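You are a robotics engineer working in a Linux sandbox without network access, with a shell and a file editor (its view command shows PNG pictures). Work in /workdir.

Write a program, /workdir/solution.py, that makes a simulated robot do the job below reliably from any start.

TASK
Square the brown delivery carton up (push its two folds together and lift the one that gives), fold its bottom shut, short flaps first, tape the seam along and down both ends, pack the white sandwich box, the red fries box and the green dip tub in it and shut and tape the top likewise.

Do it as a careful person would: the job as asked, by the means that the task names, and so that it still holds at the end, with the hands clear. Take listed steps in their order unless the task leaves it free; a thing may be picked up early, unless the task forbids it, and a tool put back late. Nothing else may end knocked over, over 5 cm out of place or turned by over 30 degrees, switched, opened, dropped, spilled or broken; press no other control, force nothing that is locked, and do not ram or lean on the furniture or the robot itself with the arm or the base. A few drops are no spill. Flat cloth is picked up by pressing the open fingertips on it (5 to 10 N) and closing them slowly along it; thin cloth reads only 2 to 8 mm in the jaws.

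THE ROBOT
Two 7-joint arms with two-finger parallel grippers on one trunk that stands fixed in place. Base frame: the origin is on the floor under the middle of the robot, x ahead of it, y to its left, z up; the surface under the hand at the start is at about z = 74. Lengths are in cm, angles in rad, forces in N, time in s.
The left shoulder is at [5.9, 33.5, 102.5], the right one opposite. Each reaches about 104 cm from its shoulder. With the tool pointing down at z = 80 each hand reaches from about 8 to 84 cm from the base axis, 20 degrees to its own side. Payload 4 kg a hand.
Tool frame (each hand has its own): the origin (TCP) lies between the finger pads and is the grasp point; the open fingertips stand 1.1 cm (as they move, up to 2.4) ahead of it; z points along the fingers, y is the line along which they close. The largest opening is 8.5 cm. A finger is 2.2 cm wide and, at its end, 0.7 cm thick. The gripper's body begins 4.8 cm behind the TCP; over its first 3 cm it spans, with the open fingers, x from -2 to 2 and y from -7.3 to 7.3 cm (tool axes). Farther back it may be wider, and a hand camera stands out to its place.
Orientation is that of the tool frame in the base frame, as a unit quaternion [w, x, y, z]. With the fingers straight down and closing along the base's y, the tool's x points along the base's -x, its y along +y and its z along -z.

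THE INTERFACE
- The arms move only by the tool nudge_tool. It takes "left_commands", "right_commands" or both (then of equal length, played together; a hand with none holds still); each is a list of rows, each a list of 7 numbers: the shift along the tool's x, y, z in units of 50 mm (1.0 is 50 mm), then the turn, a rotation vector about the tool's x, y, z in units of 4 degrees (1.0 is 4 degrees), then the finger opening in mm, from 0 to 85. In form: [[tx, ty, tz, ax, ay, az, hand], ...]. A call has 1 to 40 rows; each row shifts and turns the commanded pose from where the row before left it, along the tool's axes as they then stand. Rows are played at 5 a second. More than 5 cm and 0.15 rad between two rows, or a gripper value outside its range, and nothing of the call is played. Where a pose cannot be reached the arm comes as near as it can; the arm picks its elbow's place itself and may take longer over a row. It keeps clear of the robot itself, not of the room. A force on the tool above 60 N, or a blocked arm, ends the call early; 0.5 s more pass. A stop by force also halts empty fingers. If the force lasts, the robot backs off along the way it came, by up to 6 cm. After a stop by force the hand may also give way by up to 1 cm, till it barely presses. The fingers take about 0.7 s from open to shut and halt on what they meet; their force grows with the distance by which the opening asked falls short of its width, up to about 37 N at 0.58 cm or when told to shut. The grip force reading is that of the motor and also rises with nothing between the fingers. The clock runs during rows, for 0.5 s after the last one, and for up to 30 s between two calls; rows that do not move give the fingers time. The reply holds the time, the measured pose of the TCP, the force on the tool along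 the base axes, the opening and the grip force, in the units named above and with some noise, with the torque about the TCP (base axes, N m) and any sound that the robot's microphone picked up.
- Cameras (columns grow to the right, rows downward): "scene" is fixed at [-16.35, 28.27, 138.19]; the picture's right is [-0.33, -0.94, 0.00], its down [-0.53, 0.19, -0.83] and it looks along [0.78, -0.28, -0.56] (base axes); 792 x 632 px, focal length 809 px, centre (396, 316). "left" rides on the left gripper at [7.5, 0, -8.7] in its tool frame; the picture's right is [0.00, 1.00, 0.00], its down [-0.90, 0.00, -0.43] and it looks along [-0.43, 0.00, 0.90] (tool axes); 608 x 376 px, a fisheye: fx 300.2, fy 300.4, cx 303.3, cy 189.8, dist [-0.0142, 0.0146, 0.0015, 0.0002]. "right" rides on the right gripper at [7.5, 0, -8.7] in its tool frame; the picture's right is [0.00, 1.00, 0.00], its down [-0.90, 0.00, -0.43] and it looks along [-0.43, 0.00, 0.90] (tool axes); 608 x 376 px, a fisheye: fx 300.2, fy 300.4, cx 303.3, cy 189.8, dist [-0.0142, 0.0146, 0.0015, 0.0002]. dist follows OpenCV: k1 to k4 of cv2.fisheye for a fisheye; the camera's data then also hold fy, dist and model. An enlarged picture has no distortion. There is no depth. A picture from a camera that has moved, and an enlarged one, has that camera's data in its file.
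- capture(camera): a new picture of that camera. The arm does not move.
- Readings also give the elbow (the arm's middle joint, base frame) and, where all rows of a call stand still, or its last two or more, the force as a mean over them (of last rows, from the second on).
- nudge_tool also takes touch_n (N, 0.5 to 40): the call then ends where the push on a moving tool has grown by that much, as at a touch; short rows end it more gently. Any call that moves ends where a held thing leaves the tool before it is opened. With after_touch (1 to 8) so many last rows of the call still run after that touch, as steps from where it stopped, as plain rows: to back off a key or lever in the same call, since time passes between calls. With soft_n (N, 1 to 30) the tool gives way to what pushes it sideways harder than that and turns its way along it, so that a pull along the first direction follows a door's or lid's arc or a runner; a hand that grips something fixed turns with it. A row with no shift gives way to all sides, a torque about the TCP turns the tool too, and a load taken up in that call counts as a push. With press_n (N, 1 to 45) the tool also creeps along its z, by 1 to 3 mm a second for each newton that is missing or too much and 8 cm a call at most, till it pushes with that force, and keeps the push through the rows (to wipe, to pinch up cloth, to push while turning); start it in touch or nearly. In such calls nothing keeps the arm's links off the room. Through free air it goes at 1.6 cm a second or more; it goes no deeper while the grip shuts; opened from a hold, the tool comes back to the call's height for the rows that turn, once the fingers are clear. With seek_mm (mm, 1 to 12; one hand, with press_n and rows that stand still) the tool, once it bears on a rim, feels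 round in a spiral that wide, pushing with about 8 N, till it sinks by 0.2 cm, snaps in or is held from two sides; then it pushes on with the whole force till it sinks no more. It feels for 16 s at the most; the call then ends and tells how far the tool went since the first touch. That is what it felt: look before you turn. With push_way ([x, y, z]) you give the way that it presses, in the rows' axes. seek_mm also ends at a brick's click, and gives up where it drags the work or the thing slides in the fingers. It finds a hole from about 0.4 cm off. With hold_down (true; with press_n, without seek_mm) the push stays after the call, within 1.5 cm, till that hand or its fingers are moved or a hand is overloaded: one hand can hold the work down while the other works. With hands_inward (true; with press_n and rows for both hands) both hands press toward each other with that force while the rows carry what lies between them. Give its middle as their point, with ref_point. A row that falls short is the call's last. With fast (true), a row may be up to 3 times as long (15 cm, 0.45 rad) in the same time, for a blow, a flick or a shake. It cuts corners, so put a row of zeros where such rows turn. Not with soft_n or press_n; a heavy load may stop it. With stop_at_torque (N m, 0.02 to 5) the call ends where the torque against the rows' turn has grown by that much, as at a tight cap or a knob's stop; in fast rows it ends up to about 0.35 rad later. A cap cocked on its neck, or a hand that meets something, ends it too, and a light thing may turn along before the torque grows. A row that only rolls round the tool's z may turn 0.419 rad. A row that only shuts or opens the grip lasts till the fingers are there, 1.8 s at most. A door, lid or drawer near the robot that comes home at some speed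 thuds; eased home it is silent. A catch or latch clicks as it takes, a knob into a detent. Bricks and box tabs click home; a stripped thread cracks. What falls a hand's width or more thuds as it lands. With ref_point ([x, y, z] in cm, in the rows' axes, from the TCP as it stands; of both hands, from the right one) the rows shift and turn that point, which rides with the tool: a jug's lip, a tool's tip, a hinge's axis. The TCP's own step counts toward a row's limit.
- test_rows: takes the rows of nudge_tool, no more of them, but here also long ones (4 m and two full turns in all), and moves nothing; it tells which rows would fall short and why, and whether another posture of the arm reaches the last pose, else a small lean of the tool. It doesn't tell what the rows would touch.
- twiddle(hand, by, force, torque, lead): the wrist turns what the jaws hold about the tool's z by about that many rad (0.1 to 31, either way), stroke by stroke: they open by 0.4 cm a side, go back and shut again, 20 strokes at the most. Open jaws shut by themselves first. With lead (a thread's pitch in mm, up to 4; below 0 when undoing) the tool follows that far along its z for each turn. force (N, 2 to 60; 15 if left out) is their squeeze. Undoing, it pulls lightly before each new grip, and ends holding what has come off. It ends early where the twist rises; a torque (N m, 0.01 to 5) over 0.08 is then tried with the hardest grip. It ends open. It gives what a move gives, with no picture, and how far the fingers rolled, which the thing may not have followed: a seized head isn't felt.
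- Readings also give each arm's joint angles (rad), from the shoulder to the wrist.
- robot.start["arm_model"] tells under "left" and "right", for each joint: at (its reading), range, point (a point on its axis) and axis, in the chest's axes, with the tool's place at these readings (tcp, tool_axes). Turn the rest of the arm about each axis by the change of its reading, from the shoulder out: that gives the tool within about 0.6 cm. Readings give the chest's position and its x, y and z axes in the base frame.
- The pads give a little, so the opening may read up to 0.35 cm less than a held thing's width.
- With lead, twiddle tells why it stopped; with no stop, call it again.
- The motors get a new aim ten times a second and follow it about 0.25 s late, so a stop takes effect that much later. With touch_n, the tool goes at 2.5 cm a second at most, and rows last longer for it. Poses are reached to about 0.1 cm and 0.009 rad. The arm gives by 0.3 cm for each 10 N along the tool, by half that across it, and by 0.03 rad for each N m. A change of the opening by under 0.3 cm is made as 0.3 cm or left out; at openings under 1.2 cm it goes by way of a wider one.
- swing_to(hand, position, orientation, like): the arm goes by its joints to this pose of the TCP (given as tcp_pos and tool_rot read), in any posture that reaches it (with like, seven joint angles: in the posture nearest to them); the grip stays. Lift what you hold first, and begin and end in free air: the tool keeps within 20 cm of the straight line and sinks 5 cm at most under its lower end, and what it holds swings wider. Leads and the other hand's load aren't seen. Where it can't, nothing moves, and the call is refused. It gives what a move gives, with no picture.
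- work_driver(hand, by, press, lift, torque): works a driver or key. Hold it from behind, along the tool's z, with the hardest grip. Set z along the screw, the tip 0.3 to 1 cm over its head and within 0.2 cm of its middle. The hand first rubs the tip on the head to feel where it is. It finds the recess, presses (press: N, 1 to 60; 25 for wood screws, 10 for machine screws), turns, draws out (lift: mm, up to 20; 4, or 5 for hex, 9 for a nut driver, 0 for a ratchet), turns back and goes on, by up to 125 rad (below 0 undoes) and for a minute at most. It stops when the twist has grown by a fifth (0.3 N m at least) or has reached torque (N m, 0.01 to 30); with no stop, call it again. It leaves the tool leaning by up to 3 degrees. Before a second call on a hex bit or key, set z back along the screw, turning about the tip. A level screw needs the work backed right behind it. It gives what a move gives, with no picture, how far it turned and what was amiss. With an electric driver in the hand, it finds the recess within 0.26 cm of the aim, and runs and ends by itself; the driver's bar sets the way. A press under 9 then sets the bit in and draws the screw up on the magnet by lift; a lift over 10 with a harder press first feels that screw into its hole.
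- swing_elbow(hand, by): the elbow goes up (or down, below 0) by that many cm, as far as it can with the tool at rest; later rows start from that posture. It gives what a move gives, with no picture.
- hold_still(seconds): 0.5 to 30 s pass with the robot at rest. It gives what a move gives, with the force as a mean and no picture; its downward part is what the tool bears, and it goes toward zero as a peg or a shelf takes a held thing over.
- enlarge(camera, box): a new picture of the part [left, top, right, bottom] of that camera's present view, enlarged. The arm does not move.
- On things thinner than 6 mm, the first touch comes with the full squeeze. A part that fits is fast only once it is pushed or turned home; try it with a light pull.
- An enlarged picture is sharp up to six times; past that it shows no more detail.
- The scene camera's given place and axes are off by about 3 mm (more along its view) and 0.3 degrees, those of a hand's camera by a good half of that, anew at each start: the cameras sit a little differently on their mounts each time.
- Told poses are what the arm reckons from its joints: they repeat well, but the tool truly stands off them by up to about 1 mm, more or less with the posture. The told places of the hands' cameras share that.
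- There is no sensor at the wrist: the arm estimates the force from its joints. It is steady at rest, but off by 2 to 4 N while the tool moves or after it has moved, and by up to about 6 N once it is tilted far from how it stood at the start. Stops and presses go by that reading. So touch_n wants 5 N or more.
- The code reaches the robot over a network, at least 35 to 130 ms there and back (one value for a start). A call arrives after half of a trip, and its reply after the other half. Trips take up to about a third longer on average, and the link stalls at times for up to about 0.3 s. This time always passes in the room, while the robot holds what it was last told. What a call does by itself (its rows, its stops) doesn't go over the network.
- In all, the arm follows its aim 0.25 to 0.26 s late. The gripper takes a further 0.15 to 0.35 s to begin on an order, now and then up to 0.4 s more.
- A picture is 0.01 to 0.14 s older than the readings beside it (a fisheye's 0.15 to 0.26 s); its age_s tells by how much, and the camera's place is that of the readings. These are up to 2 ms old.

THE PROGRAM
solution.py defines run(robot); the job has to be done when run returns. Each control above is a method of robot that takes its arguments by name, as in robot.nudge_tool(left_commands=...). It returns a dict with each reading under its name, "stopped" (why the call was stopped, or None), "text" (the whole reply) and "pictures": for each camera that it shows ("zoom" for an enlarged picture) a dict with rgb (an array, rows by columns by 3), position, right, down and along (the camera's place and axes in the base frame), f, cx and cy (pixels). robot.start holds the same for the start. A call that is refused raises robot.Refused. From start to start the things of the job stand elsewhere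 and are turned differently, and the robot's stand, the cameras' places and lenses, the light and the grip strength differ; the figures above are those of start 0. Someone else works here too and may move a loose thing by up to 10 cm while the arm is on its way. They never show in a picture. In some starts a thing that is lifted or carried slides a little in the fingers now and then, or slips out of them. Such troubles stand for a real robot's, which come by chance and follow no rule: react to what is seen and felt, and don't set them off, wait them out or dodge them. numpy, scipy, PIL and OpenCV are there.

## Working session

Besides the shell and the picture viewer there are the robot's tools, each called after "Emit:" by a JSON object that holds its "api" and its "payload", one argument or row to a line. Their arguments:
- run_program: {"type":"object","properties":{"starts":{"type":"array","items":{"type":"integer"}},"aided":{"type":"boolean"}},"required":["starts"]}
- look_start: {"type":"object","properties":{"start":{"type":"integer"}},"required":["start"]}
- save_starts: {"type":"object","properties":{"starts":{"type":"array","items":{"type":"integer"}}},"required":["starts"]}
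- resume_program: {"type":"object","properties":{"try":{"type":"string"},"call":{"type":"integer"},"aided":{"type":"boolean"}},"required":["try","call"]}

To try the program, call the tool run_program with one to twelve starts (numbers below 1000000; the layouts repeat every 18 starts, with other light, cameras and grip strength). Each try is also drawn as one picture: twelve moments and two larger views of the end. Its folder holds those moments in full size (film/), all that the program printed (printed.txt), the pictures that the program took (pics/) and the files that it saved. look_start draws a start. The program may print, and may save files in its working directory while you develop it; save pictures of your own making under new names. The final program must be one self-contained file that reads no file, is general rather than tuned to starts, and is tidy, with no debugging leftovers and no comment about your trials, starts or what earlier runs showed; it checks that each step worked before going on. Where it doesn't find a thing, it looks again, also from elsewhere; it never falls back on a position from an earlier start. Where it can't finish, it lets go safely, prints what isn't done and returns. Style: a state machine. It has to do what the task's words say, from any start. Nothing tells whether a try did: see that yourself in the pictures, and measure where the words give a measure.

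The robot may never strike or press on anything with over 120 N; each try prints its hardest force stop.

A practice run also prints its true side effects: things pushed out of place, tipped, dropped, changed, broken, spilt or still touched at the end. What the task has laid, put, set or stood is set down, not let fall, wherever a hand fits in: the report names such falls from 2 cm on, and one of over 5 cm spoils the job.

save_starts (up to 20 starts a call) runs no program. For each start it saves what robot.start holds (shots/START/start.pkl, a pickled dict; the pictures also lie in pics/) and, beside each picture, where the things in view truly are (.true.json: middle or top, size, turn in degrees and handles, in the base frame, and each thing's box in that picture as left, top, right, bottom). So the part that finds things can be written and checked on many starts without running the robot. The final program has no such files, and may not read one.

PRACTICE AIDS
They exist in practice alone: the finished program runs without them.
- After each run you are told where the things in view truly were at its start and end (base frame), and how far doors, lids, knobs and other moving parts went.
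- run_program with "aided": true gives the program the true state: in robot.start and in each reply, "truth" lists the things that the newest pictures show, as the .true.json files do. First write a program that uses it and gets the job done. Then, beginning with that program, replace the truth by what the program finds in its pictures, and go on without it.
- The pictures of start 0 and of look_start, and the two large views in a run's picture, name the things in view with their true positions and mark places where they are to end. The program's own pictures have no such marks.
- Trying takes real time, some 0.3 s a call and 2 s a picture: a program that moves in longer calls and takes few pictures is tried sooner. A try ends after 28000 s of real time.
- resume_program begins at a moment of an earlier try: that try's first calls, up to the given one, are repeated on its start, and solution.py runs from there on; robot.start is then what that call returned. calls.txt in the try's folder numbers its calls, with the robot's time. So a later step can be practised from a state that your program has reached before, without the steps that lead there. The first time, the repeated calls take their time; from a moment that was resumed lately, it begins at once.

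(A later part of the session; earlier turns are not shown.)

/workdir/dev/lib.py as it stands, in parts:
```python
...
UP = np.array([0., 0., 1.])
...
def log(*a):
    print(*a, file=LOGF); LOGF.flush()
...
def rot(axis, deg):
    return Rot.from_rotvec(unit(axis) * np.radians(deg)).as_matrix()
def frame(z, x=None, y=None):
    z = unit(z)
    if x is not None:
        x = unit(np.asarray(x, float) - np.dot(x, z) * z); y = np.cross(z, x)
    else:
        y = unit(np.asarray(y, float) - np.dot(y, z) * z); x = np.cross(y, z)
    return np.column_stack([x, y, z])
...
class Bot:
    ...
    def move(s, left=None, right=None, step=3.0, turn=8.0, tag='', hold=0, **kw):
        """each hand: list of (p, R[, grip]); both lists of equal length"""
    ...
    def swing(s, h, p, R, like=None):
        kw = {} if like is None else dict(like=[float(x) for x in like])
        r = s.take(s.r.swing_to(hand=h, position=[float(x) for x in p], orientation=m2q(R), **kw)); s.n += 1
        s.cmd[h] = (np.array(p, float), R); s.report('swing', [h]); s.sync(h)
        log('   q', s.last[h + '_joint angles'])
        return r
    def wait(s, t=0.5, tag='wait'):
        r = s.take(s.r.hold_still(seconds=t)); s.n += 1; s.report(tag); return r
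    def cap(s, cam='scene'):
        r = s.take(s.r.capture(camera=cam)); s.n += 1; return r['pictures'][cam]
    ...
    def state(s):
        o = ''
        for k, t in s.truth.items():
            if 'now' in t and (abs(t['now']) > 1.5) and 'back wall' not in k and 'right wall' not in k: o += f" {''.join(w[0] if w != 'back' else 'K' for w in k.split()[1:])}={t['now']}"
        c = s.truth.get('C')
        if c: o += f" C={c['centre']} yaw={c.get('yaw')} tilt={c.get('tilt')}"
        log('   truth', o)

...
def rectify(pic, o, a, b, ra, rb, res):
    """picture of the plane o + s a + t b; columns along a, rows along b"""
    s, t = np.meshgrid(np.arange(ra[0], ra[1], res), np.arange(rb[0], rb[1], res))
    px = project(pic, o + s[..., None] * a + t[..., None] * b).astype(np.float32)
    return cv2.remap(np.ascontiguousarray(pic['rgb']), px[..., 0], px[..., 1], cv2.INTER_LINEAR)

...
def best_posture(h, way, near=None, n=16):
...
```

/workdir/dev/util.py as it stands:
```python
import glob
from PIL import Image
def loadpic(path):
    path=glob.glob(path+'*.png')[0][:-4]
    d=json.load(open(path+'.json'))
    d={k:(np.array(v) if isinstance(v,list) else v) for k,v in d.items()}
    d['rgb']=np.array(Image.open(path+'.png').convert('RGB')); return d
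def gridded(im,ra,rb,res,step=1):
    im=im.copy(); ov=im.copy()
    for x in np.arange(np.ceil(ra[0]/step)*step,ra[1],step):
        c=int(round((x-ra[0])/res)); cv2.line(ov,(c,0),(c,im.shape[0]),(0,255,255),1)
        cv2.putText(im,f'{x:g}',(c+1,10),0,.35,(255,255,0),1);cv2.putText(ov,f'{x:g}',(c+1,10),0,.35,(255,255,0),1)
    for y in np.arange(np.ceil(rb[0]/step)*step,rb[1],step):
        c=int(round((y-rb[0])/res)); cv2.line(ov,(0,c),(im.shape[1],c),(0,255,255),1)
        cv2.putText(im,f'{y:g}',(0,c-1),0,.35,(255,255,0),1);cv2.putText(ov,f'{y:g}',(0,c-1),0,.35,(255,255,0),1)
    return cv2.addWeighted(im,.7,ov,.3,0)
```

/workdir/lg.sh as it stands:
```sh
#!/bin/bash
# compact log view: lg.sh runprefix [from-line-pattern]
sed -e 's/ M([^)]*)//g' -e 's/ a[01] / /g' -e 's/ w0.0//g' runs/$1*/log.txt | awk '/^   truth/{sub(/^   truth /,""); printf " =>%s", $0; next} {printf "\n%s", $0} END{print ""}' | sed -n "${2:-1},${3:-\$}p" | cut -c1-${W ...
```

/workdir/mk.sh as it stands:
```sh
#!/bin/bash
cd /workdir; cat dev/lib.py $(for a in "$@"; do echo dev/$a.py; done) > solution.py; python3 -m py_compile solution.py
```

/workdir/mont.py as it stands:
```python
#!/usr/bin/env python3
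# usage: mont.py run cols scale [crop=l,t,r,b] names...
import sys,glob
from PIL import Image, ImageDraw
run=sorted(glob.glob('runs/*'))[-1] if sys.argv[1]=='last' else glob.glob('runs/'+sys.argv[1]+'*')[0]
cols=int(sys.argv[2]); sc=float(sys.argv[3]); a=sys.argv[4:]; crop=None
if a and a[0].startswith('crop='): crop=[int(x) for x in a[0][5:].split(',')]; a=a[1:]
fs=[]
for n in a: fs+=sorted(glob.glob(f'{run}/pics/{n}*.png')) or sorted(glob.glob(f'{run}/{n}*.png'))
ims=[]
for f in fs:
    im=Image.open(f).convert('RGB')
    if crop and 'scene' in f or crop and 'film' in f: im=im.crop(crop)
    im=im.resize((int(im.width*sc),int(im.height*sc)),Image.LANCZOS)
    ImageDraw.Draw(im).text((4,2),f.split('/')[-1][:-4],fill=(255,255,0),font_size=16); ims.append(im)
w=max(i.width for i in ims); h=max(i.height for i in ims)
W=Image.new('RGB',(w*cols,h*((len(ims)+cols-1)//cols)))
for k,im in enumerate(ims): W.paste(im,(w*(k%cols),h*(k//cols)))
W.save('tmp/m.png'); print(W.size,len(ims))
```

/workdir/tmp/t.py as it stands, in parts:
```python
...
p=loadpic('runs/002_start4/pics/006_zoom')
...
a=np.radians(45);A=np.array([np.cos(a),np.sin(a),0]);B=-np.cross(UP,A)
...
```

View /workdir/tmp/m.png

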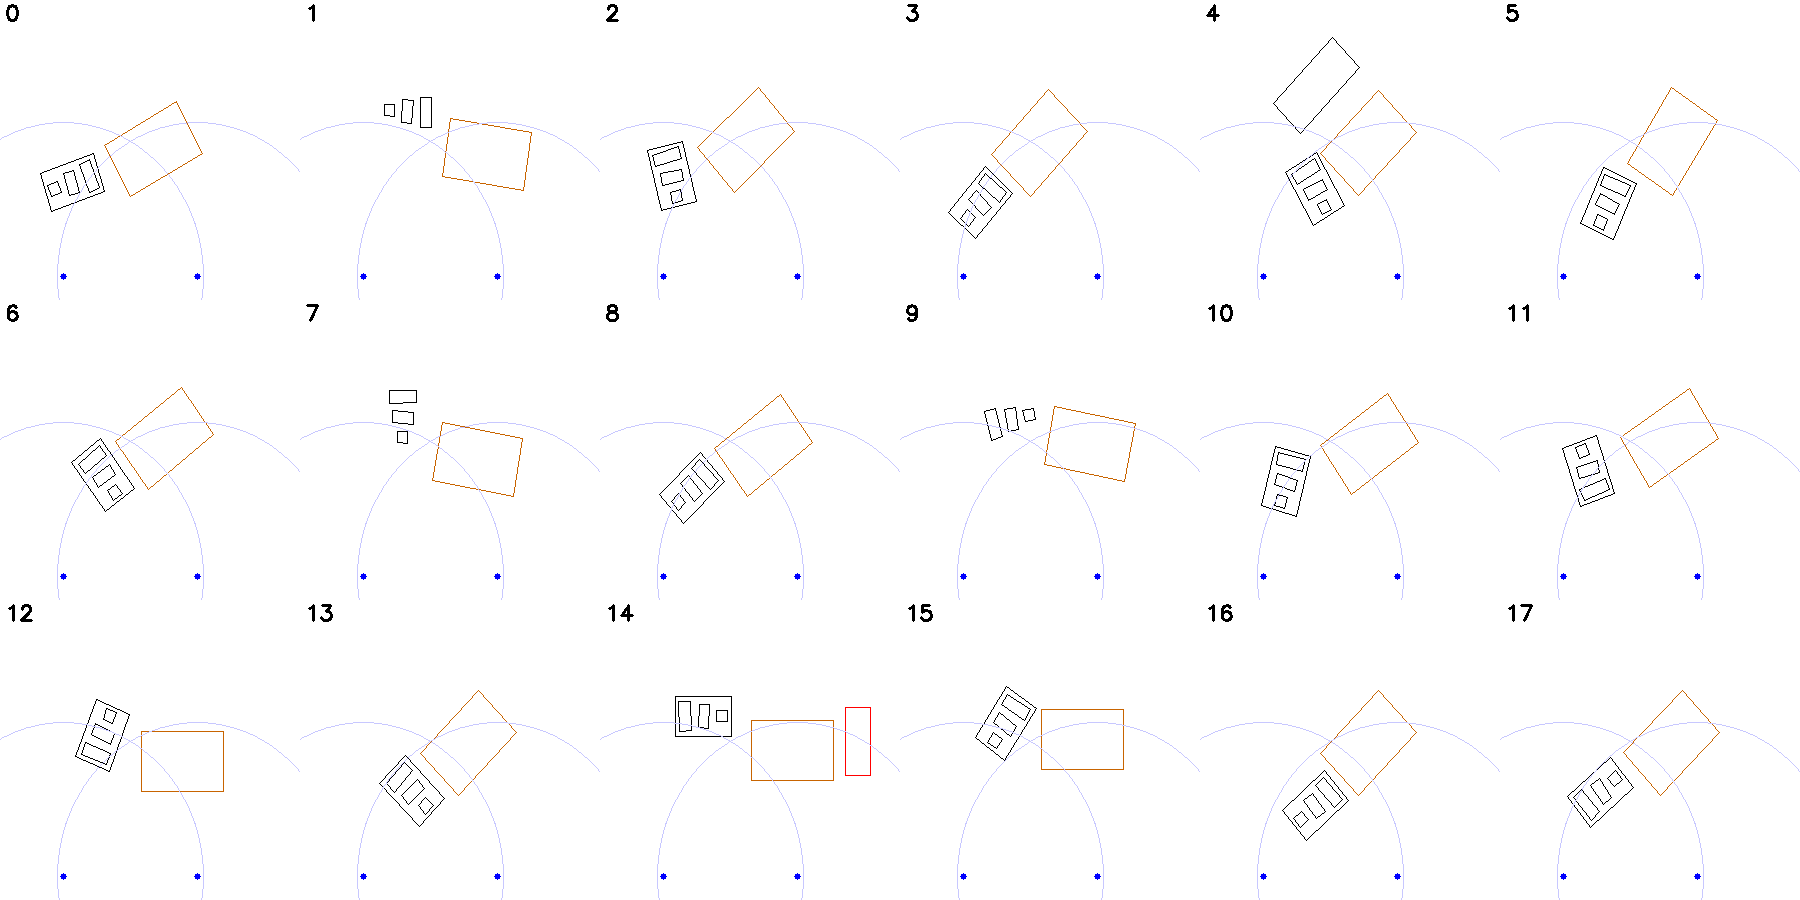

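```bash
cd /workdir; cat > dev/k4.py <<'E'
import pickle
ims=[]
for s in range(18):
    st=pickle.load(open(f'shots/{s}/start.pkl','rb')); pic=st['pictures']['scene']
    im=rectify(pic,np.array([0,0,74.]),np.array([0,-1.,0]),np.array([-1.,0,0]),(-50,80),(-120,-20),.45)
    ov=im.copy()
    for y in range(-40,81,20): cv2.line(ov,(int((y+50)/.45),0),(int((y+50)/.45),300),(0,255,255),1)
    for x in range(40,121,20): cv2.line(ov,(0,int((120-x)/.45)),(400,int((120-x)/.45)),(0,255,255),1)
    im=cv2.addWeighted(im,.75,ov,.25,0); cv2.putText(im,str(s),(5,20),0,.7,(255,255,0),2); ims.append(im)
Image.fromarray(np.vstack([np.hstack(ims[i:i+6]) for i in(0,6,12)])).save('tmp/m.png')
print(json.load(open('dev/layouts.json'))['4']['carton leaflet'])
E
cat > rk.sh <<'E'
#!/bin/bash
cat dev/lib.py dev/util.py $(for a in "$@"; do echo dev/$a.py; done) > tmp/t.py; python3 tmp/t.py
E
chmod +x rk.sh; ./rk.sh k4
```

```text
{'name': 'carton leaflet', 'centre': [93.0, 6.7, 87.3], 'size': [42.0, 19.3, 26.5], 'yaw': -45.0, 'tilt': 0, 'foot_top_z': [74.0, 100.5], 'box': [178, 248, 420, 380]}
```

View /workdir/tmp/m.png

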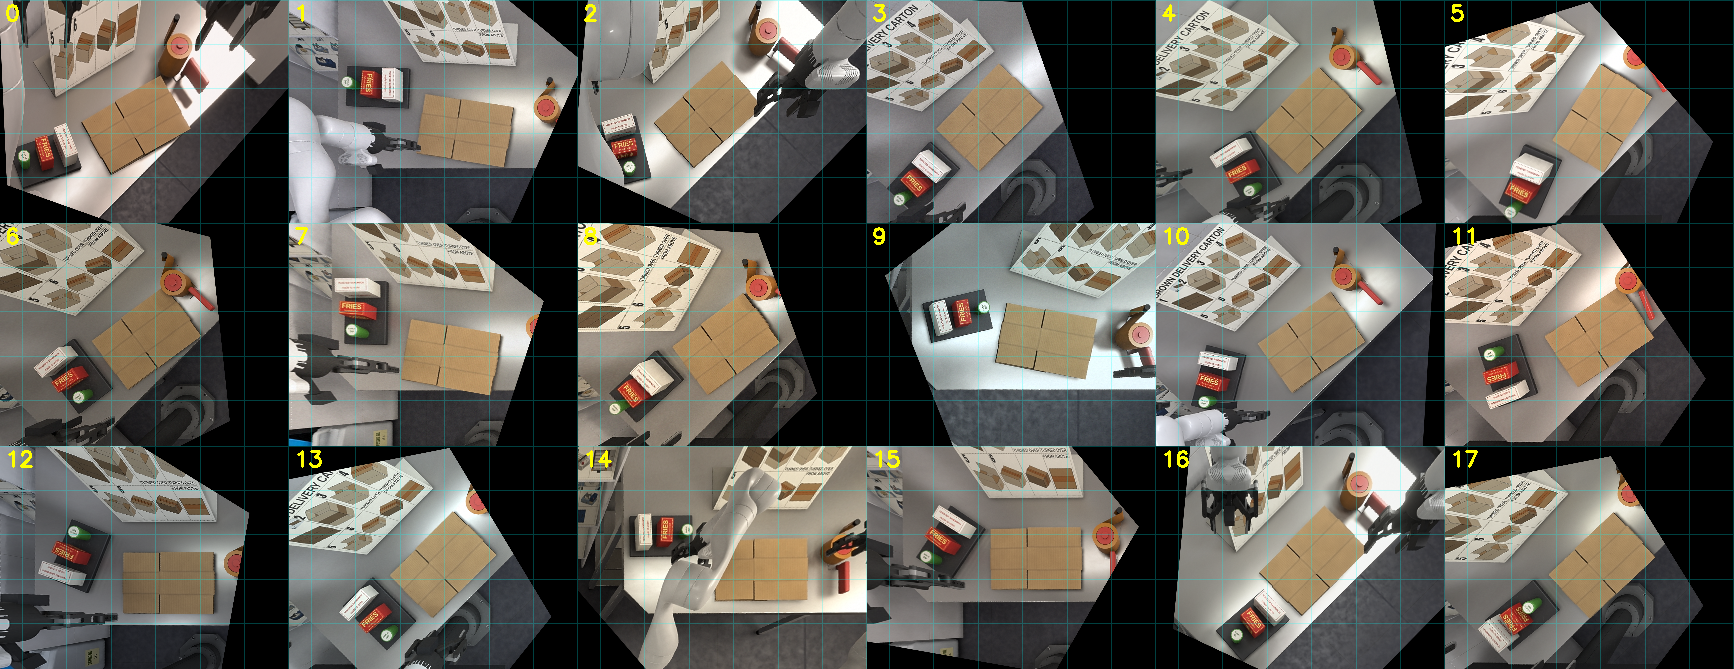

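```bash
cd /workdir; cat >> dev/lib.py <<'E'
def heading(deg): return np.array([np.cos(np.radians(deg)), np.sin(np.radians(deg)), 0.])
def cs(deg): return np.cos(np.radians(deg)), np.sin(np.radians(deg))
GRIP = np.array([-9.5, -2.8, 0]); ROLLER = np.array([10.5, -6, 0])
def gun_tool(tilt): c, s = cs(tilt); return frame([s, 0, -c], x=[c, 0, s])
def gun_pose(p, d, lean, tilt=45):
    zg = np.cross(UP, d); G = rot(zg, lean) @ np.column_stack([-UP, -d, zg])
    return (p + G @ (GRIP - ROLLER), G @ gun_tool(tilt))
def squeeze_pose(c, u, side, beta, mid, phi, half=12.4, ahead=1.87):
    """side -1: left wall, +1: right wall; the box has turned by phi about u from the middle of its quarter turn"""
    n = -side * u; m = rot(u, mid + phi) @ -UP; cb, sb = cs(beta)
    z = cb * n + sb * m; x = sb * n - cb * m
    R = frame(z, x=x if beta < 45 else -x)
    return (c + side * half * u - ahead * z - 1.1 * (sb * n - cb * m), R)
E
cat > dev/k5.py <<'E'
import time
from multiprocessing import Pool
def tape(a):
    x,y,yaw,tilt=a; u=heading(yaw); out=[]
    for top in (92.9,84.6):
        c=np.array([x,y,top]); d=-u
        way=[gun_pose(c+14*u-5*UP,d,-20,tilt),gun_pose(c+14*u+UP,d,-10,tilt),gun_pose(c+UP,d,10,tilt),gun_pose(c-14*u+UP,d,50,tilt),gun_pose(c-14*u-5*UP,d,58,tilt),gun_pose(c-18*u-5*UP,d,45,tilt)]
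        s=best_posture('right',way,n=8); out.append('  -- ' if s is None else (f'{s[3]:5.2f}' if s[2]<3e-3 else f' e{s[2]*30:3.0f}'))
    return ''.join(out)
if __name__=='__main__':
  with Pool(2) as p:
    for tilt in (45,):
      for x,y in ((58,-8),(64,-8),(64,-18),(60,-22),(68,-24)):
        print(tilt,x,y,' | '.join(p.map(tape,[(x,y,yaw,tilt) for yaw in (-30,-45,-60,-75,-90,-105)])))
E
time ./rk.sh k5
```

```text
45 58 -8  0.24 0.19 |  0.44 0.43 |  0.32 0.22 |  0.28 0.35 |  e  4 e  4 |  e 11 e 11
45 64 -8   --   --  |  0.51 0.54 |  0.33 0.24 |  0.33 0.39 |  e  6 e  5 |  e 13 e 13
45 64 -18   --   --  |  0.32 0.32 |  0.57 0.48 |  0.32 0.34 |  0.15 0.29 |  e  7 e  7
45 60 -22   --   --  |  0.25 0.18 |  0.23 0.38 |  0.28 0.28 |  0.26 0.33 |  e  3 e  3
45 68 -24   --   --  |   --   --  |  0.49 0.52 |  0.33 0.25 |  0.33 0.39 |  e  6 e  5
real	0m13.742s
user	0m23.107s
sys	0m0.131s
```

```bash
cd /workdir; cat > dev/k6.py <<'E'
from multiprocessing import Pool
def flip(a):
    x,y,yaw,h,beta,mid=a; u=heading(yaw); side=-1 if h=='left' else 1
    way=[squeeze_pose(np.array([x,y,74+z]),u,side,beta,mid,phi) for z,phi in ((8.9,45),(17,22),(17,0),(17,-22),(13.6,-45),(6,-45))]
    s=best_posture(h,way,n=8); return '  -- ' if s is None else (f'{s[3]:5.2f}' if s[2]<3e-3 else f' e{s[2]*30:3.0f}')
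if __name__=='__main__':
  with Pool(2) as p:
    opts=[(15,0),(30,0),(30,20),(30,40),(65,0),(65,40)]
    print(opts)
    for x,y in ((60,-8),(64,-18),(58,-22),(66,-24)):
      for yaw in (-45,-60,-75,-90):
        print(x,y,yaw,' | '.join(''.join(p.map(flip,[(x,y,yaw,h,*o) for o in opts])) for h in ('left','right')))
E
time ./rk.sh k6
```

```text
[(15, 0), (30, 0), (30, 20), (30, 40), (65, 0), (65, 40)]
60 -8 -45  e  1 0.07 0.06 0.05 0.56 0.52 |   --   --   --   --  e 17 e  2
60 -8 -60  0.20 0.11 0.06 e  0 0.37 0.35 |   --  e 13 e 28 e 20 e 16 0.25
60 -8 -75  0.51 0.33 0.27 0.21 0.29 0.18 |  e  4 e  9 e 26 0.26 e 14 0.39
60 -8 -90  0.56 0.41 0.58 0.53 e  6 0.21 |  0.24 0.34 0.39 0.62 e  3 0.10
64 -18 -45  0.29 0.37 0.37 0.36 0.56 0.67 |   --   --   --   --  e 18 e  6
64 -18 -60  0.40 0.37 0.33 0.30 0.52 0.64 |   --   --   --   --  e 17 e  2
64 -18 -75  0.67 0.53 0.47 0.36 e  0 0.51 |  e  9 e 12 e 27 e 20 e 15 0.33
64 -18 -90  0.61 0.43 0.67 0.70 e  7 0.47 |  0.15 e  5 e 25 0.37 e 13 0.31
58 -22 -45  0.24 0.34 0.33 0.32 0.50 0.70 |   --   --   --   --  e 17 e  3
58 -22 -60  0.29 0.31 0.28 0.26 0.52 0.59 |   --  e 18 e 25 e 18 e 17 0.24
58 -22 -75  0.52 0.41 0.35 0.25 0.42 0.52 |  e 10 e 12 e 23 e 16 e 13 0.47
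58 -22 -90  0.76 0.58 0.44 0.51 e  3 0.42 |  0.20 0.09 0.16 0.38 e  5 0.19
66 -24 -45  0.47 0.57 0.56 0.55 0.56 0.50 |   --   --   --   --  e 20 e  7
66 -24 -60  0.55 0.54 0.53 0.48 0.52 0.68 |   --   --   --   --  e 18 e  4
66 -24 -75  0.80 0.58 0.53 0.50 e  3 0.72 |   --  e 14 e 28 e 21 e 16 0.13
66 -24 -90  0.63 0.05 0.66 0.45 e  9 0.50 |  e  6 e  8 e 26 0.21 e 14 0.45/workdir/tmp/t.py:157: RuntimeWarning: divide by zero encountered in scalar divide
  q = np.clip(q + dq * min(1, .4 / np.abs(dq).max()), s.lim[:, 0] + margin, s.lim[:, 1] - margin)

real	0m29.217s
user	0m53.095s
sys	0m0.088s
```

```bash
cd /workdir; cat >> dev/lib.py <<'E'
def go(b, h, way):
    s = best_posture(h, way, np.array(b.last[h + '_joint angles'])); log('plan', h, s and np.array(s[2:4]))
    b.swing(h, *way[0][:2], like=s[1])
def touch_pose(R, point, push, L=2.3, half=(1.1, .7)):
    """TCP such that the closed fingertips' leading corner or edge lies at point"""
    k = R.T @ push
    return (point - R @ [half[0] * np.clip(k[0] * 8, -1, 1), half[1] * np.clip(k[1] * 8, -1, 1), L], R, 0)
E
cat > dev/exp7.py <<'E'
def boxpose(b):
    t = b.truth; l, r = np.array(t['C left wall']['centre']), np.array(t['C right wall']['centre'])
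    return (l + r) / 2, np.degrees(np.arctan2(*(r - l)[1::-1]))
def tip(b, c0, yaw0, c1, yaw1, first=True):
    def at(f, z, gap):
        c = c0 + (c1 - c0) * f; c[2] = z; u = heading(yaw0 + (yaw1 - yaw0) * f); v = np.cross(UP, u)
        Rl = frame(u * .55 + v * .25 - UP * .8, x=rot(UP, -20) @ v)
        return touch_pose(Rl, c - (12.4 + gap) * u, u), (*squeeze_pose(c, u, 1, 65, 42, 45 - 90 * f, 12.4 + gap), 60)
    fs = np.linspace(0, 1, 13); ph = np.radians(90 * fs)
    a0, a1 = c0[2] - 74, c1[2] - 74
    zs = 74 + np.maximum(a0 * np.cos(ph) + a1 * np.sin(ph), 0) + 1.2
    way = [at(f, z, -.5) for f, z in zip(fs, zs)]
    pre = [at(0, c0[2] + 16, 3), at(0, c0[2], 3)]
    for i, h in enumerate(('left', 'right')): go(b, h, [w[i] for w in pre + way])
    def run_(ws, **kw): b.move(left=[w[0] for w in ws], right=[w[1] for w in ws], **kw)
    run_(pre, step=2); run_([at(0, c0[2], -.5)], step=.4, hold=3); b.state()
    run_(way[:7], step=1, turn=4); b.state(); b.cap()
    run_(way[7:], step=1, turn=4); b.state()
    run_([at(1, c1[2] + .1, -.5)], step=.3, hold=2); b.state()
    run_([at(1, c1[2] + .1, 3)], step=.5); run_([at(1, c1[2] + 16, 4)], step=3); b.cap(); b.state()
def run(robot):
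    b = Bot(robot); b.cap()
    b.move(left=(b.cmd['left'][0] + [0, 5, 5], None), right=(b.cmd['right'][0] + [0, 0, 8], None))
    b.move(left=(b.cmd['left'][0] + [0, 3, 12], None))
    c0, yaw0 = boxpose(b); log(c0, yaw0)
    c1 = np.array([60, -20, 87.6]); b.org = np.array([60, -20, 74.]); u = heading(-72); v = np.cross(UP, u); b.basis = np.column_stack([u, v, UP])
    tip(b, c0, yaw0, c1, -72)
    for k, t in b.truth.items():
        if k.startswith('C'): log(t)
    c, yaw = boxpose(b); u = heading(yaw); v = np.cross(UP, u); top = 92.3
    def S(side, ph, r=6.3):
        cc, s = cs(ph); n = -side * u; d = UP * cc + n * s; m = n * cc - UP * s
        H = np.array([c[0], c[1], top]) + side * 12.15 * u
        lc, ls = cs(np.interp(ph, [0, 90, 130], [35, 20, 5]))
        R = rot(u, 20) @ frame(-UP * lc + n * ls, y=side * v)
        return touch_pose(R, H + r * d - .2 * m, m)
    ph = list(range(-15, 131, 5))
    for h, sd in (('left', -1), ('right', 1)): go(b, h, [(S(sd, -15)[0] + 5 * UP, S(sd, -15)[1])] + [S(sd, p) for p in ph])
    def both(ps, **kw): b.move(left=[S(-1, p) for p in ps], right=[S(1, p) for p in ps], **kw); b.state()
    both([-15], step=2)
    both(range(-10, 46, 5), hold=2); both(range(50, 91, 5), hold=2); b.cap()
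    both(range(85, 29, -5), hold=2)
    both(range(35, 131, 5), hold=2); b.cap()
    both(range(125, 59, -5), hold=2); b.cap()
E
./mk.sh exp7
```

```text
(no output)
```

Emit:
{"api": "resume_program", "payload": {
  "try": "009_start12",
  "call": 30,
  "aided": true
}}

```text
start 12: the program ran to its end; ended at 164 s after 25 calls; force stops 0; side effects: none; picture: runs/010_start12/film.png
truly, at the start (base frame, cm): brown delivery carton middle [58.5, -17.5, 74.2], turned -90.0 degrees; white sandwich box middle [61.9, 16.9, 77.3], turned 70.0 degrees; brown delivery carton inside top [54.0, -17.5, 82.8], turned -90.0 degrees; red fries box middle [70.8, 13.4, 77.2], turned 65.0 degrees; green dip tub middle [79.1, 10.1, 77.1], turned 68.0 degrees; brown delivery carton back bottom flap middle [49.1, -34.5, 75.2], turned to 0.0 degrees (shut 90.0, open 0.0); brown delivery carton right bottom flap middle [49.5, -38.0, 74.5], turned to -0.0 degrees (shut 90.0, open 0.0); brown delivery carton back wall middle [58.5, -34.5, 75.2], turned to 178.0 degrees (shut 90.0, open 0.0); brown delivery carton front bottom flap middle [49.1, -17.5, 74.2], turned to 0.0 degrees (shut 90.0, open 0.0); brown delivery carton right wall middle [58.5, -38.0, 74.5], turned to 2.0 degrees (shut 90.0, open 0.0); brown delivery carton left bottom flap middle [49.5, -14.0, 74.9], turned to 0.0 degrees (shut 90.0, open 0.0); black order board middle [70.3, 13.6, 74.6], turned 68.0 degrees; brown delivery carton left wall middle [58.5, -14.0, 74.9], turned to 2.0 degrees (shut 90.0, open 0.0); brown delivery carton back top flap middle [67.9, -34.5, 75.2], turned to 0.0 degrees (shut 90.0, open 0.0); brown delivery carton right top flap middle [67.5, -38.0,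 74.5], turned to -0.0 degrees (shut 90.0, open 0.0); brown delivery carton front top flap middle [67.9, -17.5, 74.2], turned to 0.0 degrees (shut 90.0, open 0.0)
truly, at the end (base frame, cm): brown delivery carton middle [51.6, -23.0, 87.6], turned -71.0 degrees; white sandwich box middle [62.0, 17.1, 77.3], turned 70.0 degrees; brown delivery carton inside top [59.8, -20.1, 92.1], turned -71.0 degrees; red fries box middle [70.8, 13.4, 77.2], turned 65.0 degrees; green dip tub middle [79.1, 10.1, 77.1], turned 68.0 degrees; brown delivery carton left bottom flap middle [57.0, -12.6, 94.2], turned to 64.5 degrees (shut 90.0, open 0.0); brown delivery carton right bottom flap middle [62.7, -28.0, 93.8], turned to 70.0 degrees (shut 90.0, open 0.0); brown delivery carton left wall middle [55.8, -8.8, 87.6], turned to 88.1 degrees (shut 90.0, open 0.0); brown delivery carton right wall middle [63.9, -31.8, 87.6], turned to 88.1 degrees (shut 90.0, open 0.0); brown delivery carton front bottom flap middle [51.5, -23.0, 97.0], turned to -1.5 degrees (shut 90.0, open 0.0); brown delivery carton back bottom flap middle [68.1, -17.7, 97.0], turned to -0.4 degrees (shut 90.0, open 0.0); brown delivery carton back wall middle [68.1, -17.7, 87.6], turned to 91.9 degrees (shut 90.0, open 0.0); brown delivery carton left top flap middle [55.8, -8.8, 78.7], turned to -0.0 degrees (shut 90.0, open 0.0); brown delivery carton right top flap middle [63.9, -31.8, 78.7], turned to 0.0 degrees (shut 90.0, open 0.0); brown delivery carton front top flap middle [51.7, -22.9, 78.3], turned to 1.9 degrees (shut 90.0, open 0.0); brown delivery carton back top flap middle [68.1, -17.7, 78.3], turned to 0.2 degrees (shut 90.0, open 0.0)
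truly, parts that move: brown delivery carton back bottom flap turns from 90 (shut) to 0 (open) degrees: 0 at the start, -0.4 to 0 on the way, -0.4 at the end; brown delivery carton right bottom flap turns from 90 (shut) to 0 (open) degrees: -0 at the start, -0 to 131.4 on the way, 70 at the end; brown delivery carton back wall turns from 90 (shut) to 0 (open) degrees: 178 at the start, 45 to 178 on the way, 91.9 at the end; brown delivery carton front bottom flap turns from 90 (shut) to 0 (open) degrees: 0 at the start, -2 to 0.1 on the way, -1.5 at the end; brown delivery carton right wall turns from 90 (shut) to 0 (open) degrees: 2 at the start, 2 to 135 on the way, 88.1 at the end; brown delivery carton left bottom flap turns from 90 (shut) to 0 (open) degrees: 0 at the start, 0 to 118.9 on the way, 64.5 at the end; brown delivery carton left wall turns from 90 (shut) to 0 (open) degrees: 2 at the start, 2 to 135 on the way, 88.1 at the end; brown delivery carton back top flap turns from 90 (shut) to 0 (open) degrees: 0 at the start, 0 to 1.7 on the way, 0.2 at the end
```

```bash
cd /workdir; ./lg.sh 010 | grep -v "^{"; grep "^{" runs/010*/log.txt | grep flap | cut -c30-200;  ./mont.py 010 3 .7 crop=150,80,792,560 '*scene'
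```

```text
[2]  |l p(59.4 0.0 82.6) e(-0.1 0.1 -0.2) F(1.4 -1.5 -0.1) |r p(59.1 -53.0 93.3) e(0.0 -0.1 -0.0) F(-3.5 1.6 1.2)
[3]  |l p(59.5 3.1 94.6) e(0.0 0.2 -0.2) F(-0.3 -1.1 -1.1)
[ 58.6  -21.75  82.85] -89.52844044592383
plan left [0.   0.73]
[4] swing |l p(-15.8 2.1 26.0) e(-0.0 0.1 0.0) F(1.4 -1.5 -0.5)
   q [-0.188, 0.796, -1.166, 1.536, 0.681, 0.667, -0.799]
plan right [0.   0.22]
[5] swing |r p(17.2 -8.2 24.9) e(-0.0 -0.0 -0.0) F(-1.3 -1.3 1.1)
   q [-1.491, 1.541, -1.391, 2.309, 0.358, -0.394, -0.319]
[6]  |l p(-15.7 2.0 9.9) e(0.0 -0.0 -0.1) F(1.0 -1.7 -0.6) |r p(17.3 -8.3 8.9) e(0.0 -0.1 -0.0) F(-3.2 -1.3 1.9) w5.99
[7]  |l p(-12.7 1.3 9.9) e(-0.3 0.3 -0.1) F(-4.7 0.8 -1.1) |r p(14.4 -7.4 8.9) e(0.4 -0.2 0.0) F(1.9 -1.8 3.4) w5.99 => lw=90.2 C=[58.7, -21.8, 74.2] yaw=-90.0 tilt=0
[8]  |l p(-13.6 0.0 18.0) e(-0.3 0.2 -0.2) F(-4.7 -0.6 -2.3) |r p(14.5 -4.0 17.9) e(0.5 -0.1 -0.1) F(3.6 -1.1 -0.2) w5.99 => lw=88.2 C=[53.1, -21.9, 84.5] yaw=-80.0 tilt=45
[10]  |l p(-14.2 -1.2 15.8) e(-0.3 0.1 -0.1) F(-6.2 -1.6 0.1) |r p(14.2 -0.1 16.0) e(0.5 -0.1 -0.1) F(3.5 -2.2 -1.6) w5.99 => lw=87.5 C=[51.2, -22.9, 88.2] yaw=-70.0 tilt=89
[11]  |l p(-14.2 -1.2 15.0) e(-0.3 0.2 0.1) F(-8.6 -1.7 4.7) |r p(14.1 -0.1 15.1) e(0.5 -0.2 0.2) F(3.2 -2.6 2.8) w5.99 => lw=87.9 C=[51.2, -22.9, 87.6] yaw=-70.0 tilt=90
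[12]  |l p(-17.3 -1.3 14.8) e(0.1 0.0 -0.0) F(0.8 -0.8 -0.1) |r p(17.2 -0.0 14.9) e(0.1 -0.1 -0.1) F(-3.1 -2.3 0.1) w5.99
[13]  |l p(-18.4 -1.4 30.7) e(0.0 -0.0 -0.0) F(-1.9 -0.7 -1.7) |r p(18.0 -0.1 29.4) e(-0.2 -0.2 -1.5) F(-1.1 -2.6 1.3) w5.99
   + ['right hand out of reach, approached as far as the arm can: row 6 (row 6: joint 6 at its end (1 is at the shoulder); short by 1.5 cm and 0.0 rad)'] => lw=87.8 C=[51.1, -22.9, 87.6] yaw=-70.0 tilt=90
plan left [0.   0.74]
[15] swing |l p(-16.1 -2.1 30.3) e(-0.0 0.0 -0.0) F(-0.7 -1.9 -0.4)
   q [-0.096, 0.567, -1.143, 1.7, 0.984, 0.637, -0.126]
plan right [0.   0.53]
[16] swing |r p(16.3 -0.9 30.3) e(0.1 0.0 0.0) F(-1.3 -1.9 1.8) w5.99
   q [-0.754, 0.997, -1.148, 0.915, 0.192, 1.517, 1.976]
[17]  |l p(-16.1 -2.2 25.3) e(-0.0 -0.0 0.0) F(-0.3 -1.3 -0.3) |r p(16.2 -0.9 25.3) e(-0.0 -0.0 0.0) F(-1.2 -1.2 0.6) => lw=87.8 C=[51.1, -22.9, 87.6] yaw=-70.0 tilt=90
[18]  |l p(-9.9 -0.8 24.7) e(-0.1 0.0 0.1) F(-4.6 -1.5 1.4) |r p(10.0 -0.2 24.7) e(0.1 -0.0 0.1) F(2.4 -2.4 3.2) => lw=88.1 lbf=42.6 rbf=43.5 C=[51.8, -22.7, 87.6] yaw=-71.0 tilt=90
[19]  |l p(-5.5 -1.0 21.5) e(0.1 0.0 0.4) F(-1.5 -1.5 3.3) |r p(5.6 -0.7 21.3) e(-0.1 -0.0 0.2) F(-0.9 -4.7 4.8) => lw=88.0 lbf=85.8 ftf=1.9 fbf=-2.0 rbf=87.5 C=[51.7, -22.8, 87.6] yaw=-71.0 tilt=90
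[21]  |l p(-11.2 -0.9 25.5) e(0.1 -0.0 0.1) F(0.1 -0.6 -2.4) |r p(11.3 -0.1 25.4) e(-0.1 -0.0 -0.0) F(-0.7 -0.8 2.8) => lw=87.7 lbf=43.7 ftf=1.9 rbf=44.7 C=[51.6, -22.8, 87.6] yaw=-70.0 tilt=90
[22]  |l p(-6.5 -0.0 18.4) e(-0.3 1.0 1.5) a6 F(-31.9 -14.7 -4.6) |r p(8.2 -0.2 17.8) e(1.9 0.4 0.9) a7 F(30.0 8.2 6.6) => lw=89.3 lbf=118.9 rbf=131.4 Ktf=1.7 C=[52.2, -22.9, 87.6] yaw=-72.0 tilt=90
[24]  |l p(-8.5 -0.9 23.5) e(0.1 -0.0 0.0) F(-1.2 0.3 -0.8) |r p(8.6 -0.3 23.4) e(-0.1 -0.0 0.0) F(-2.3 -4.6 1.1) => lw=88.1 lbf=64.5 ftf=1.9 rbf=70.0 C=[51.6, -23.0, 87.6] yaw=-71.0 tilt=90
on left top flap', 'centre': [55.2, -8.8, 78.7], 'handles': [[55.2, -8.8, 75.2]], 'moves': 'turns', 'axis': [-0.95, -0.31, 0.0], 'pivot': [55.2, -8.8, 83.0], 'now': -0.0, 
on left bottom flap', 'centre': [55.2, -8.8, 96.6], 'handles': [[57.8, -8.1, 100.1]], 'moves': 'turns', 'axis': [0.95, 0.31, 0.0], 'pivot': [55.2, -8.8, 92.3], 'now': 1.0,
on front top flap', 'centre': [51.2, -22.9, 78.3], 'handles': [[51.3, -22.9, 74.8]], 'moves': 'turns', 'axis': [0.35, -0.94, 0.0], 'pivot': [51.1, -22.9, 82.6], 'now': 1.0
on front bottom flap', 'centre': [51.1, -22.9, 97.0], 'handles': [[49.8, -19.3, 100.5]], 'moves': 'turns', 'axis': [-0.35, 0.94, 0.0], 'pivot': [51.1, -22.9, 92.7], 'now':
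on right top flap', 'centre': [63.6, -31.7, 78.7], 'handles': [[63.6, -31.7, 75.2]], 'moves': 'turns', 'axis': [0.95, 0.31, 0.0], 'pivot': [63.6, -31.7, 83.0], 'now': 0.0,
on right bottom flap', 'centre': [63.6, -31.7, 96.6], 'handles': [[61.0, -32.5, 100.1]], 'moves': 'turns', 'axis': [-0.95, -0.31, 0.0], 'pivot': [63.6, -31.7, 92.3], 'now'
on back top flap', 'centre': [67.6, -17.5, 78.3], 'handles': [[67.6, -17.5, 74.8]], 'moves': 'turns', 'axis': [-0.35, 0.94, 0.0], 'pivot': [67.6, -17.5, 82.6], 'now': 0.2,
on back bottom flap', 'centre': [67.6, -17.5, 97.0], 'handles': [[69.0, -21.2, 100.5]], 'moves': 'turns', 'axis': [0.35, -0.94, 0.0], 'pivot': [67.6, -17.5, 92.7], 'now': 
(1347, 672) 6
```

View /workdir/tmp/m.png

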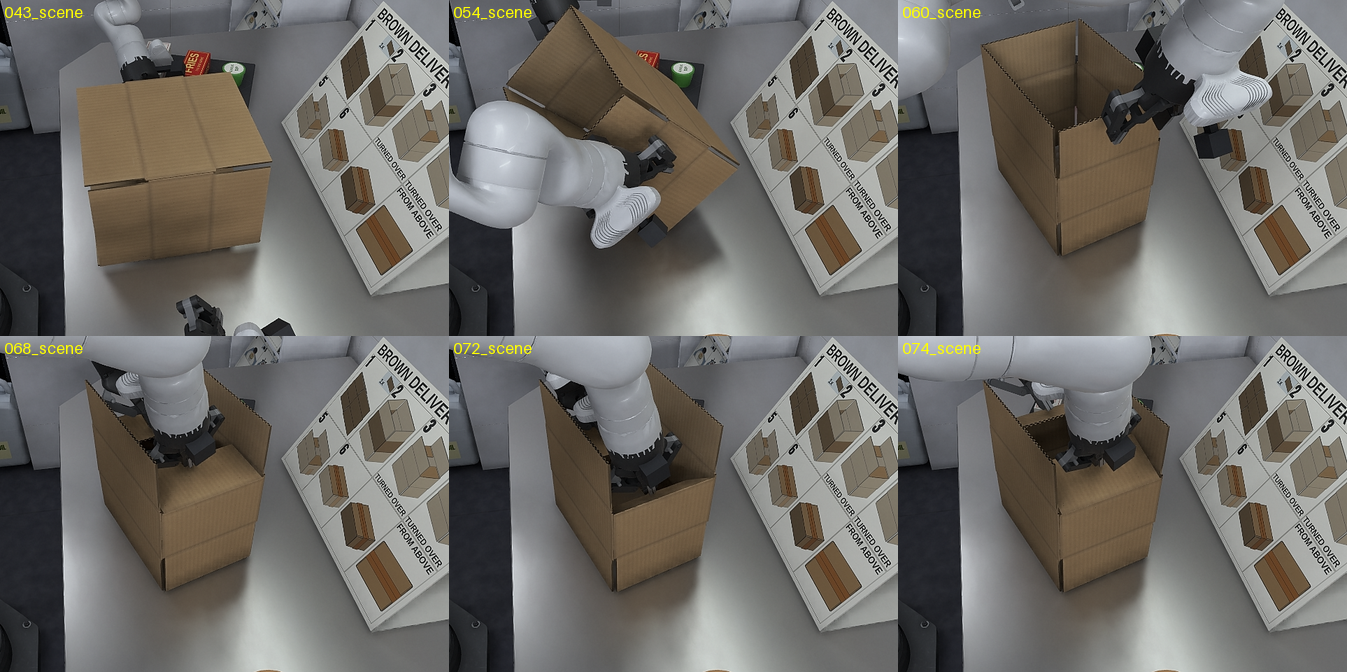

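```bash
cd /workdir; cut -c1-100 runs/010*/calls.txt | sed -n '1,3p;28,60p'
```

```text
1 12.1 s swing_to
2 20.5 s swing_to
3 23.1 s nudge_tool
28 82.8 s nudge_tool
29 82.9 s capture
30 93.5 s hold_still
31 93.6 s capture
32 94.8 s nudge_tool
33 96.6 s nudge_tool
34 103.4 s swing_to
35 110.1 s swing_to
36 112.6 s nudge_tool
37 115.6 s nudge_tool
38 119.0 s nudge_tool
39 119.1 s capture
40 122.1 s nudge_tool
41 123.9 s nudge_tool
42 125.9 s nudge_tool
43 127.8 s nudge_tool
44 127.9 s capture
45 132.5 s swing_to
46 143.2 s swing_to
47 144.8 s nudge_tool
48 148.2 s nudge_tool
49 151.1 s nudge_tool
50 151.1 s capture
51 154.6 s nudge_tool
52 159.6 s nudge_tool
53 159.6 s capture
54 163.5 s nudge_tool
55 163.6 s capture
```

```bash
cd /workdir; cat >> dev/lib.py <<'E'
def boxpose(b):
    t = b.truth; l, r = np.array(t['C left wall']['centre']), np.array(t['C right wall']['centre'])
    return (l + r) / 2, np.degrees(np.arctan2(*(r - l)[1::-1]))
def setframe(b):
    c, yaw = boxpose(b); u = heading(yaw); v = np.cross(UP, u)
    b.org = np.array([c[0], c[1], c[2] + 5.3]); b.basis = np.column_stack([u, v, UP]); log('frame', b.org, yaw)
    return b.org.copy(), u, v
E
cat > dev/exp8.py <<'E'
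def run(robot):
    b = Bot(robot); b.cap()
    c, u, v = setframe(b)
    def S(side, ph, r=6.3):
        cc, s = cs(ph); n = -side * u; d = UP * cc + n * s; m = n * cc - UP * s
        H = c - .6 * UP + side * 12.15 * u
        lc, ls = cs(np.interp(ph, [0, 90, 130], [25, 20, 12]))
        R = rot(u, 15) @ frame(-UP * lc + n * ls, x=side * u)
        return touch_pose(R, H + r * d - .2 * m, m)
    ph = list(range(-15, 131, 5))
    for h, sd in (('left', -1), ('right', 1)): go(b, h, [(S(sd, -15)[0] + 5 * UP, S(sd, -15)[1])] + [S(sd, p) for p in ph])
    def both(ps, **kw): b.move(left=[S(-1, p) for p in ps], right=[S(1, p) for p in ps], **kw); b.state()
    both([-15], step=2)
    both(range(-10, 131, 10), hold=2); b.cap()
    both(range(120, 49, -10), hold=2)
    both(range(60, 131, 10), hold=2); b.wait(10); b.state()
    both(range(120, 49, -10), hold=2)
    both(range(60, 131, 10), hold=2); b.wait(30); b.state()
    both(range(120, 49, -10), hold=2)
    b.move(left=(b.cmd['left'][0] + 12 * UP - 6 * u, None), right=(b.cmd['right'][0] + 12 * UP + 6 * u, None)); b.cap(); b.state()
    def Lg(side, ph, r=6.3):
        cc, s = cs(ph); n = -side * v; d = UP * cc + n * s; m = n * cc - UP * s
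        H = c - .2 * UP + side * 8.7 * v
        if side > 0: R = rot(u, -5) @ rot(v, -45) @ frame(-UP, x=u)
        else: R = rot(u, 20) @ rot(v, 25) @ frame(-UP, x=u)
        return touch_pose(R, H + r * d - .2 * m, m)
    for h, sd in (('left', 1), ('right', -1)): go(b, h, [(Lg(sd, -20)[0] + 7 * UP, Lg(sd, -20)[1])] + [Lg(sd, p) for p in range(-20, 91, 10)])
    def both(ps, **kw): b.move(left=[Lg(1, p) for p in ps], right=[Lg(-1, p) for p in ps], **kw); b.state()
    both([-20], step=2)
    both(range(-10, 31, 10), hold=2); both(range(40, 61, 10), hold=2); b.cap(); both(range(70, 91, 10), hold=2); b.cap()
    both([93], hold=2); b.wait(20); b.state()
    both(range(80, 29, -10), hold=2); b.cap(); b.wait(10); b.state()
E
./mk.sh exp8
```

```text
(no output)
```

Emit:
{"api": "resume_program", "payload": {
  "try": "010_start12",
  "call": 44,
  "aided": true
}}

```text
start 12: the program ran to its end; ended at 252 s after 28 calls; force stops 4, the hardest at 69 N; side effects: order carton back bottom is still touched; order carton front bottom is still touched; picture: runs/011_start12/film.png
truly, at the start (base frame, cm): brown delivery carton middle [58.5, -17.5, 74.2], turned -90.0 degrees; white sandwich box middle [61.9, 16.9, 77.3], turned 70.0 degrees; brown delivery carton inside top [54.0, -17.5, 82.8], turned -90.0 degrees; red fries box middle [70.8, 13.4, 77.2], turned 65.0 degrees; green dip tub middle [79.1, 10.1, 77.1], turned 68.0 degrees; brown delivery carton back bottom flap middle [49.1, -34.5, 75.2], turned to 0.0 degrees (shut 90.0, open 0.0); brown delivery carton right bottom flap middle [49.5, -38.0, 74.5], turned to -0.0 degrees (shut 90.0, open 0.0); brown delivery carton back wall middle [58.5, -34.5, 75.2], turned to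 178.0 degrees (shut 90.0, open 0.0); brown delivery carton front bottom flap middle [49.1, -17.5, 74.2], turned to 0.0 degrees (shut 90.0, open 0.0); brown delivery carton right wall middle [58.5, -38.0, 74.5], turned to 2.0 degrees (shut 90.0, open 0.0); brown delivery carton left bottom flap middle [49.5, -14.0, 74.9], turned to 0.0 degrees (shut 90.0, open 0.0); black order board middle [70.3, 13.6, 74.6], turned 68.0 degrees; brown delivery carton left wall middle [58.5, -14.0, 74.9], turned to 2.0 degrees (shut 90.0, open 0.0); brown delivery carton back top flap middle [67.9, -34.5, 75.2], turned to 0.0 degrees (shut 90.0, open 0.0); brown delivery carton right top flap middle [67.5, -38.0, 74.5], turned to -0.0 degrees (shut 90.0, open 0.0); brown delivery carton front top flap middle [67.9, -17.5, 74.2], turned to 0.0 degrees (shut 90.0, open 0.0)
truly, at the end (base frame, cm): brown delivery carton middle [54.7, -23.1, 87.6], turned -66.0 degrees; white sandwich box middle [62.0, 17.1, 77.3], turned 70.0 degrees; brown delivery carton inside top [62.7, -19.6, 92.1], turned -66.0 degrees; red fries box middle [70.8, 13.4, 77.2], turned 65.0 degrees; brown delivery carton front bottom flap middle [55.4, -22.8, 97.0], turned to 9.9 degrees (shut 90.0, open 0.0); brown delivery carton back bottom flap middle [69.8, -16.5, 96.9], turned to 12.6 degrees (shut 90.0, open 0.0); brown delivery carton left bottom flap middle [59.4, -12.4, 93.2], turned to 78.9 degrees (shut 90.0, open 0.0); brown delivery carton back wall middle [70.6, -16.1, 87.6], turned to 90.2 degrees (shut 90.0, open 0.0); brown delivery carton right bottom flap middle [65.9, -26.8, 93.1], turned to 79.7 degrees (shut 90.0, open 0.0); brown delivery carton left wall middle [57.7, -8.5, 87.6], turned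 to 89.8 degrees (shut 90.0, open 0.0); brown delivery carton right wall middle [67.7, -30.7, 87.6], turned to 89.8 degrees (shut 90.0, open 0.0); brown delivery carton front top flap middle [54.7, -23.2, 78.3], turned to -0.7 degrees (shut 90.0, open 0.0); brown delivery carton back top flap middle [70.5, -16.1, 78.3], turned to 1.0 degrees (shut 90.0, open 0.0); brown delivery carton left top flap middle [57.7, -8.5, 78.7], turned to -0.0 degrees (shut 90.0, open 0.0); brown delivery carton right top flap middle [67.7, -30.7, 78.7], turned to 0.0 degrees (shut 90.0, open 0.0); carton leaflet middle [95.5, -26.0, 87.3], turned -90.0 degrees
truly, parts that move: brown delivery carton back bottom flap turns from 90 (shut) to 0 (open) degrees: 0 at the start, -0.4 to 13.7 on the way, 12.6 at the end; brown delivery carton right bottom flap turns from 90 (shut) to 0 (open) degrees: -0 at the start, -0 to 129.8 on the way, 79.7 at the end; brown delivery carton back wall turns from 90 (shut) to 0 (open) degrees: 178 at the start, 85.9 to 178 on the way, 90.2 at the end; brown delivery carton front bottom flap turns from 90 (shut) to 0 (open) degrees: 0 at the start, 0 to 13.8 on the way, 9.9 at the end; brown delivery carton right wall turns from 90 (shut) to 0 (open) degrees: 2 at the start, 2 to 94.1 on the way, 89.8 at the end; brown delivery carton left bottom flap turns from 90 (shut) to 0 (open) degrees: 0 at the start, 0 to 130.3 on the way, 78.9 at the end; brown delivery carton left wall turns from 90 (shut) to 0 (open) degrees: 2 at the start, 2 to 94.1 on the way, 89.8 at the end; brown delivery carton back top flap turns from 90 (shut) to 0 (open) degrees: 0 at the start, -0.1 to 1.7 on the way, 1 at the end
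```

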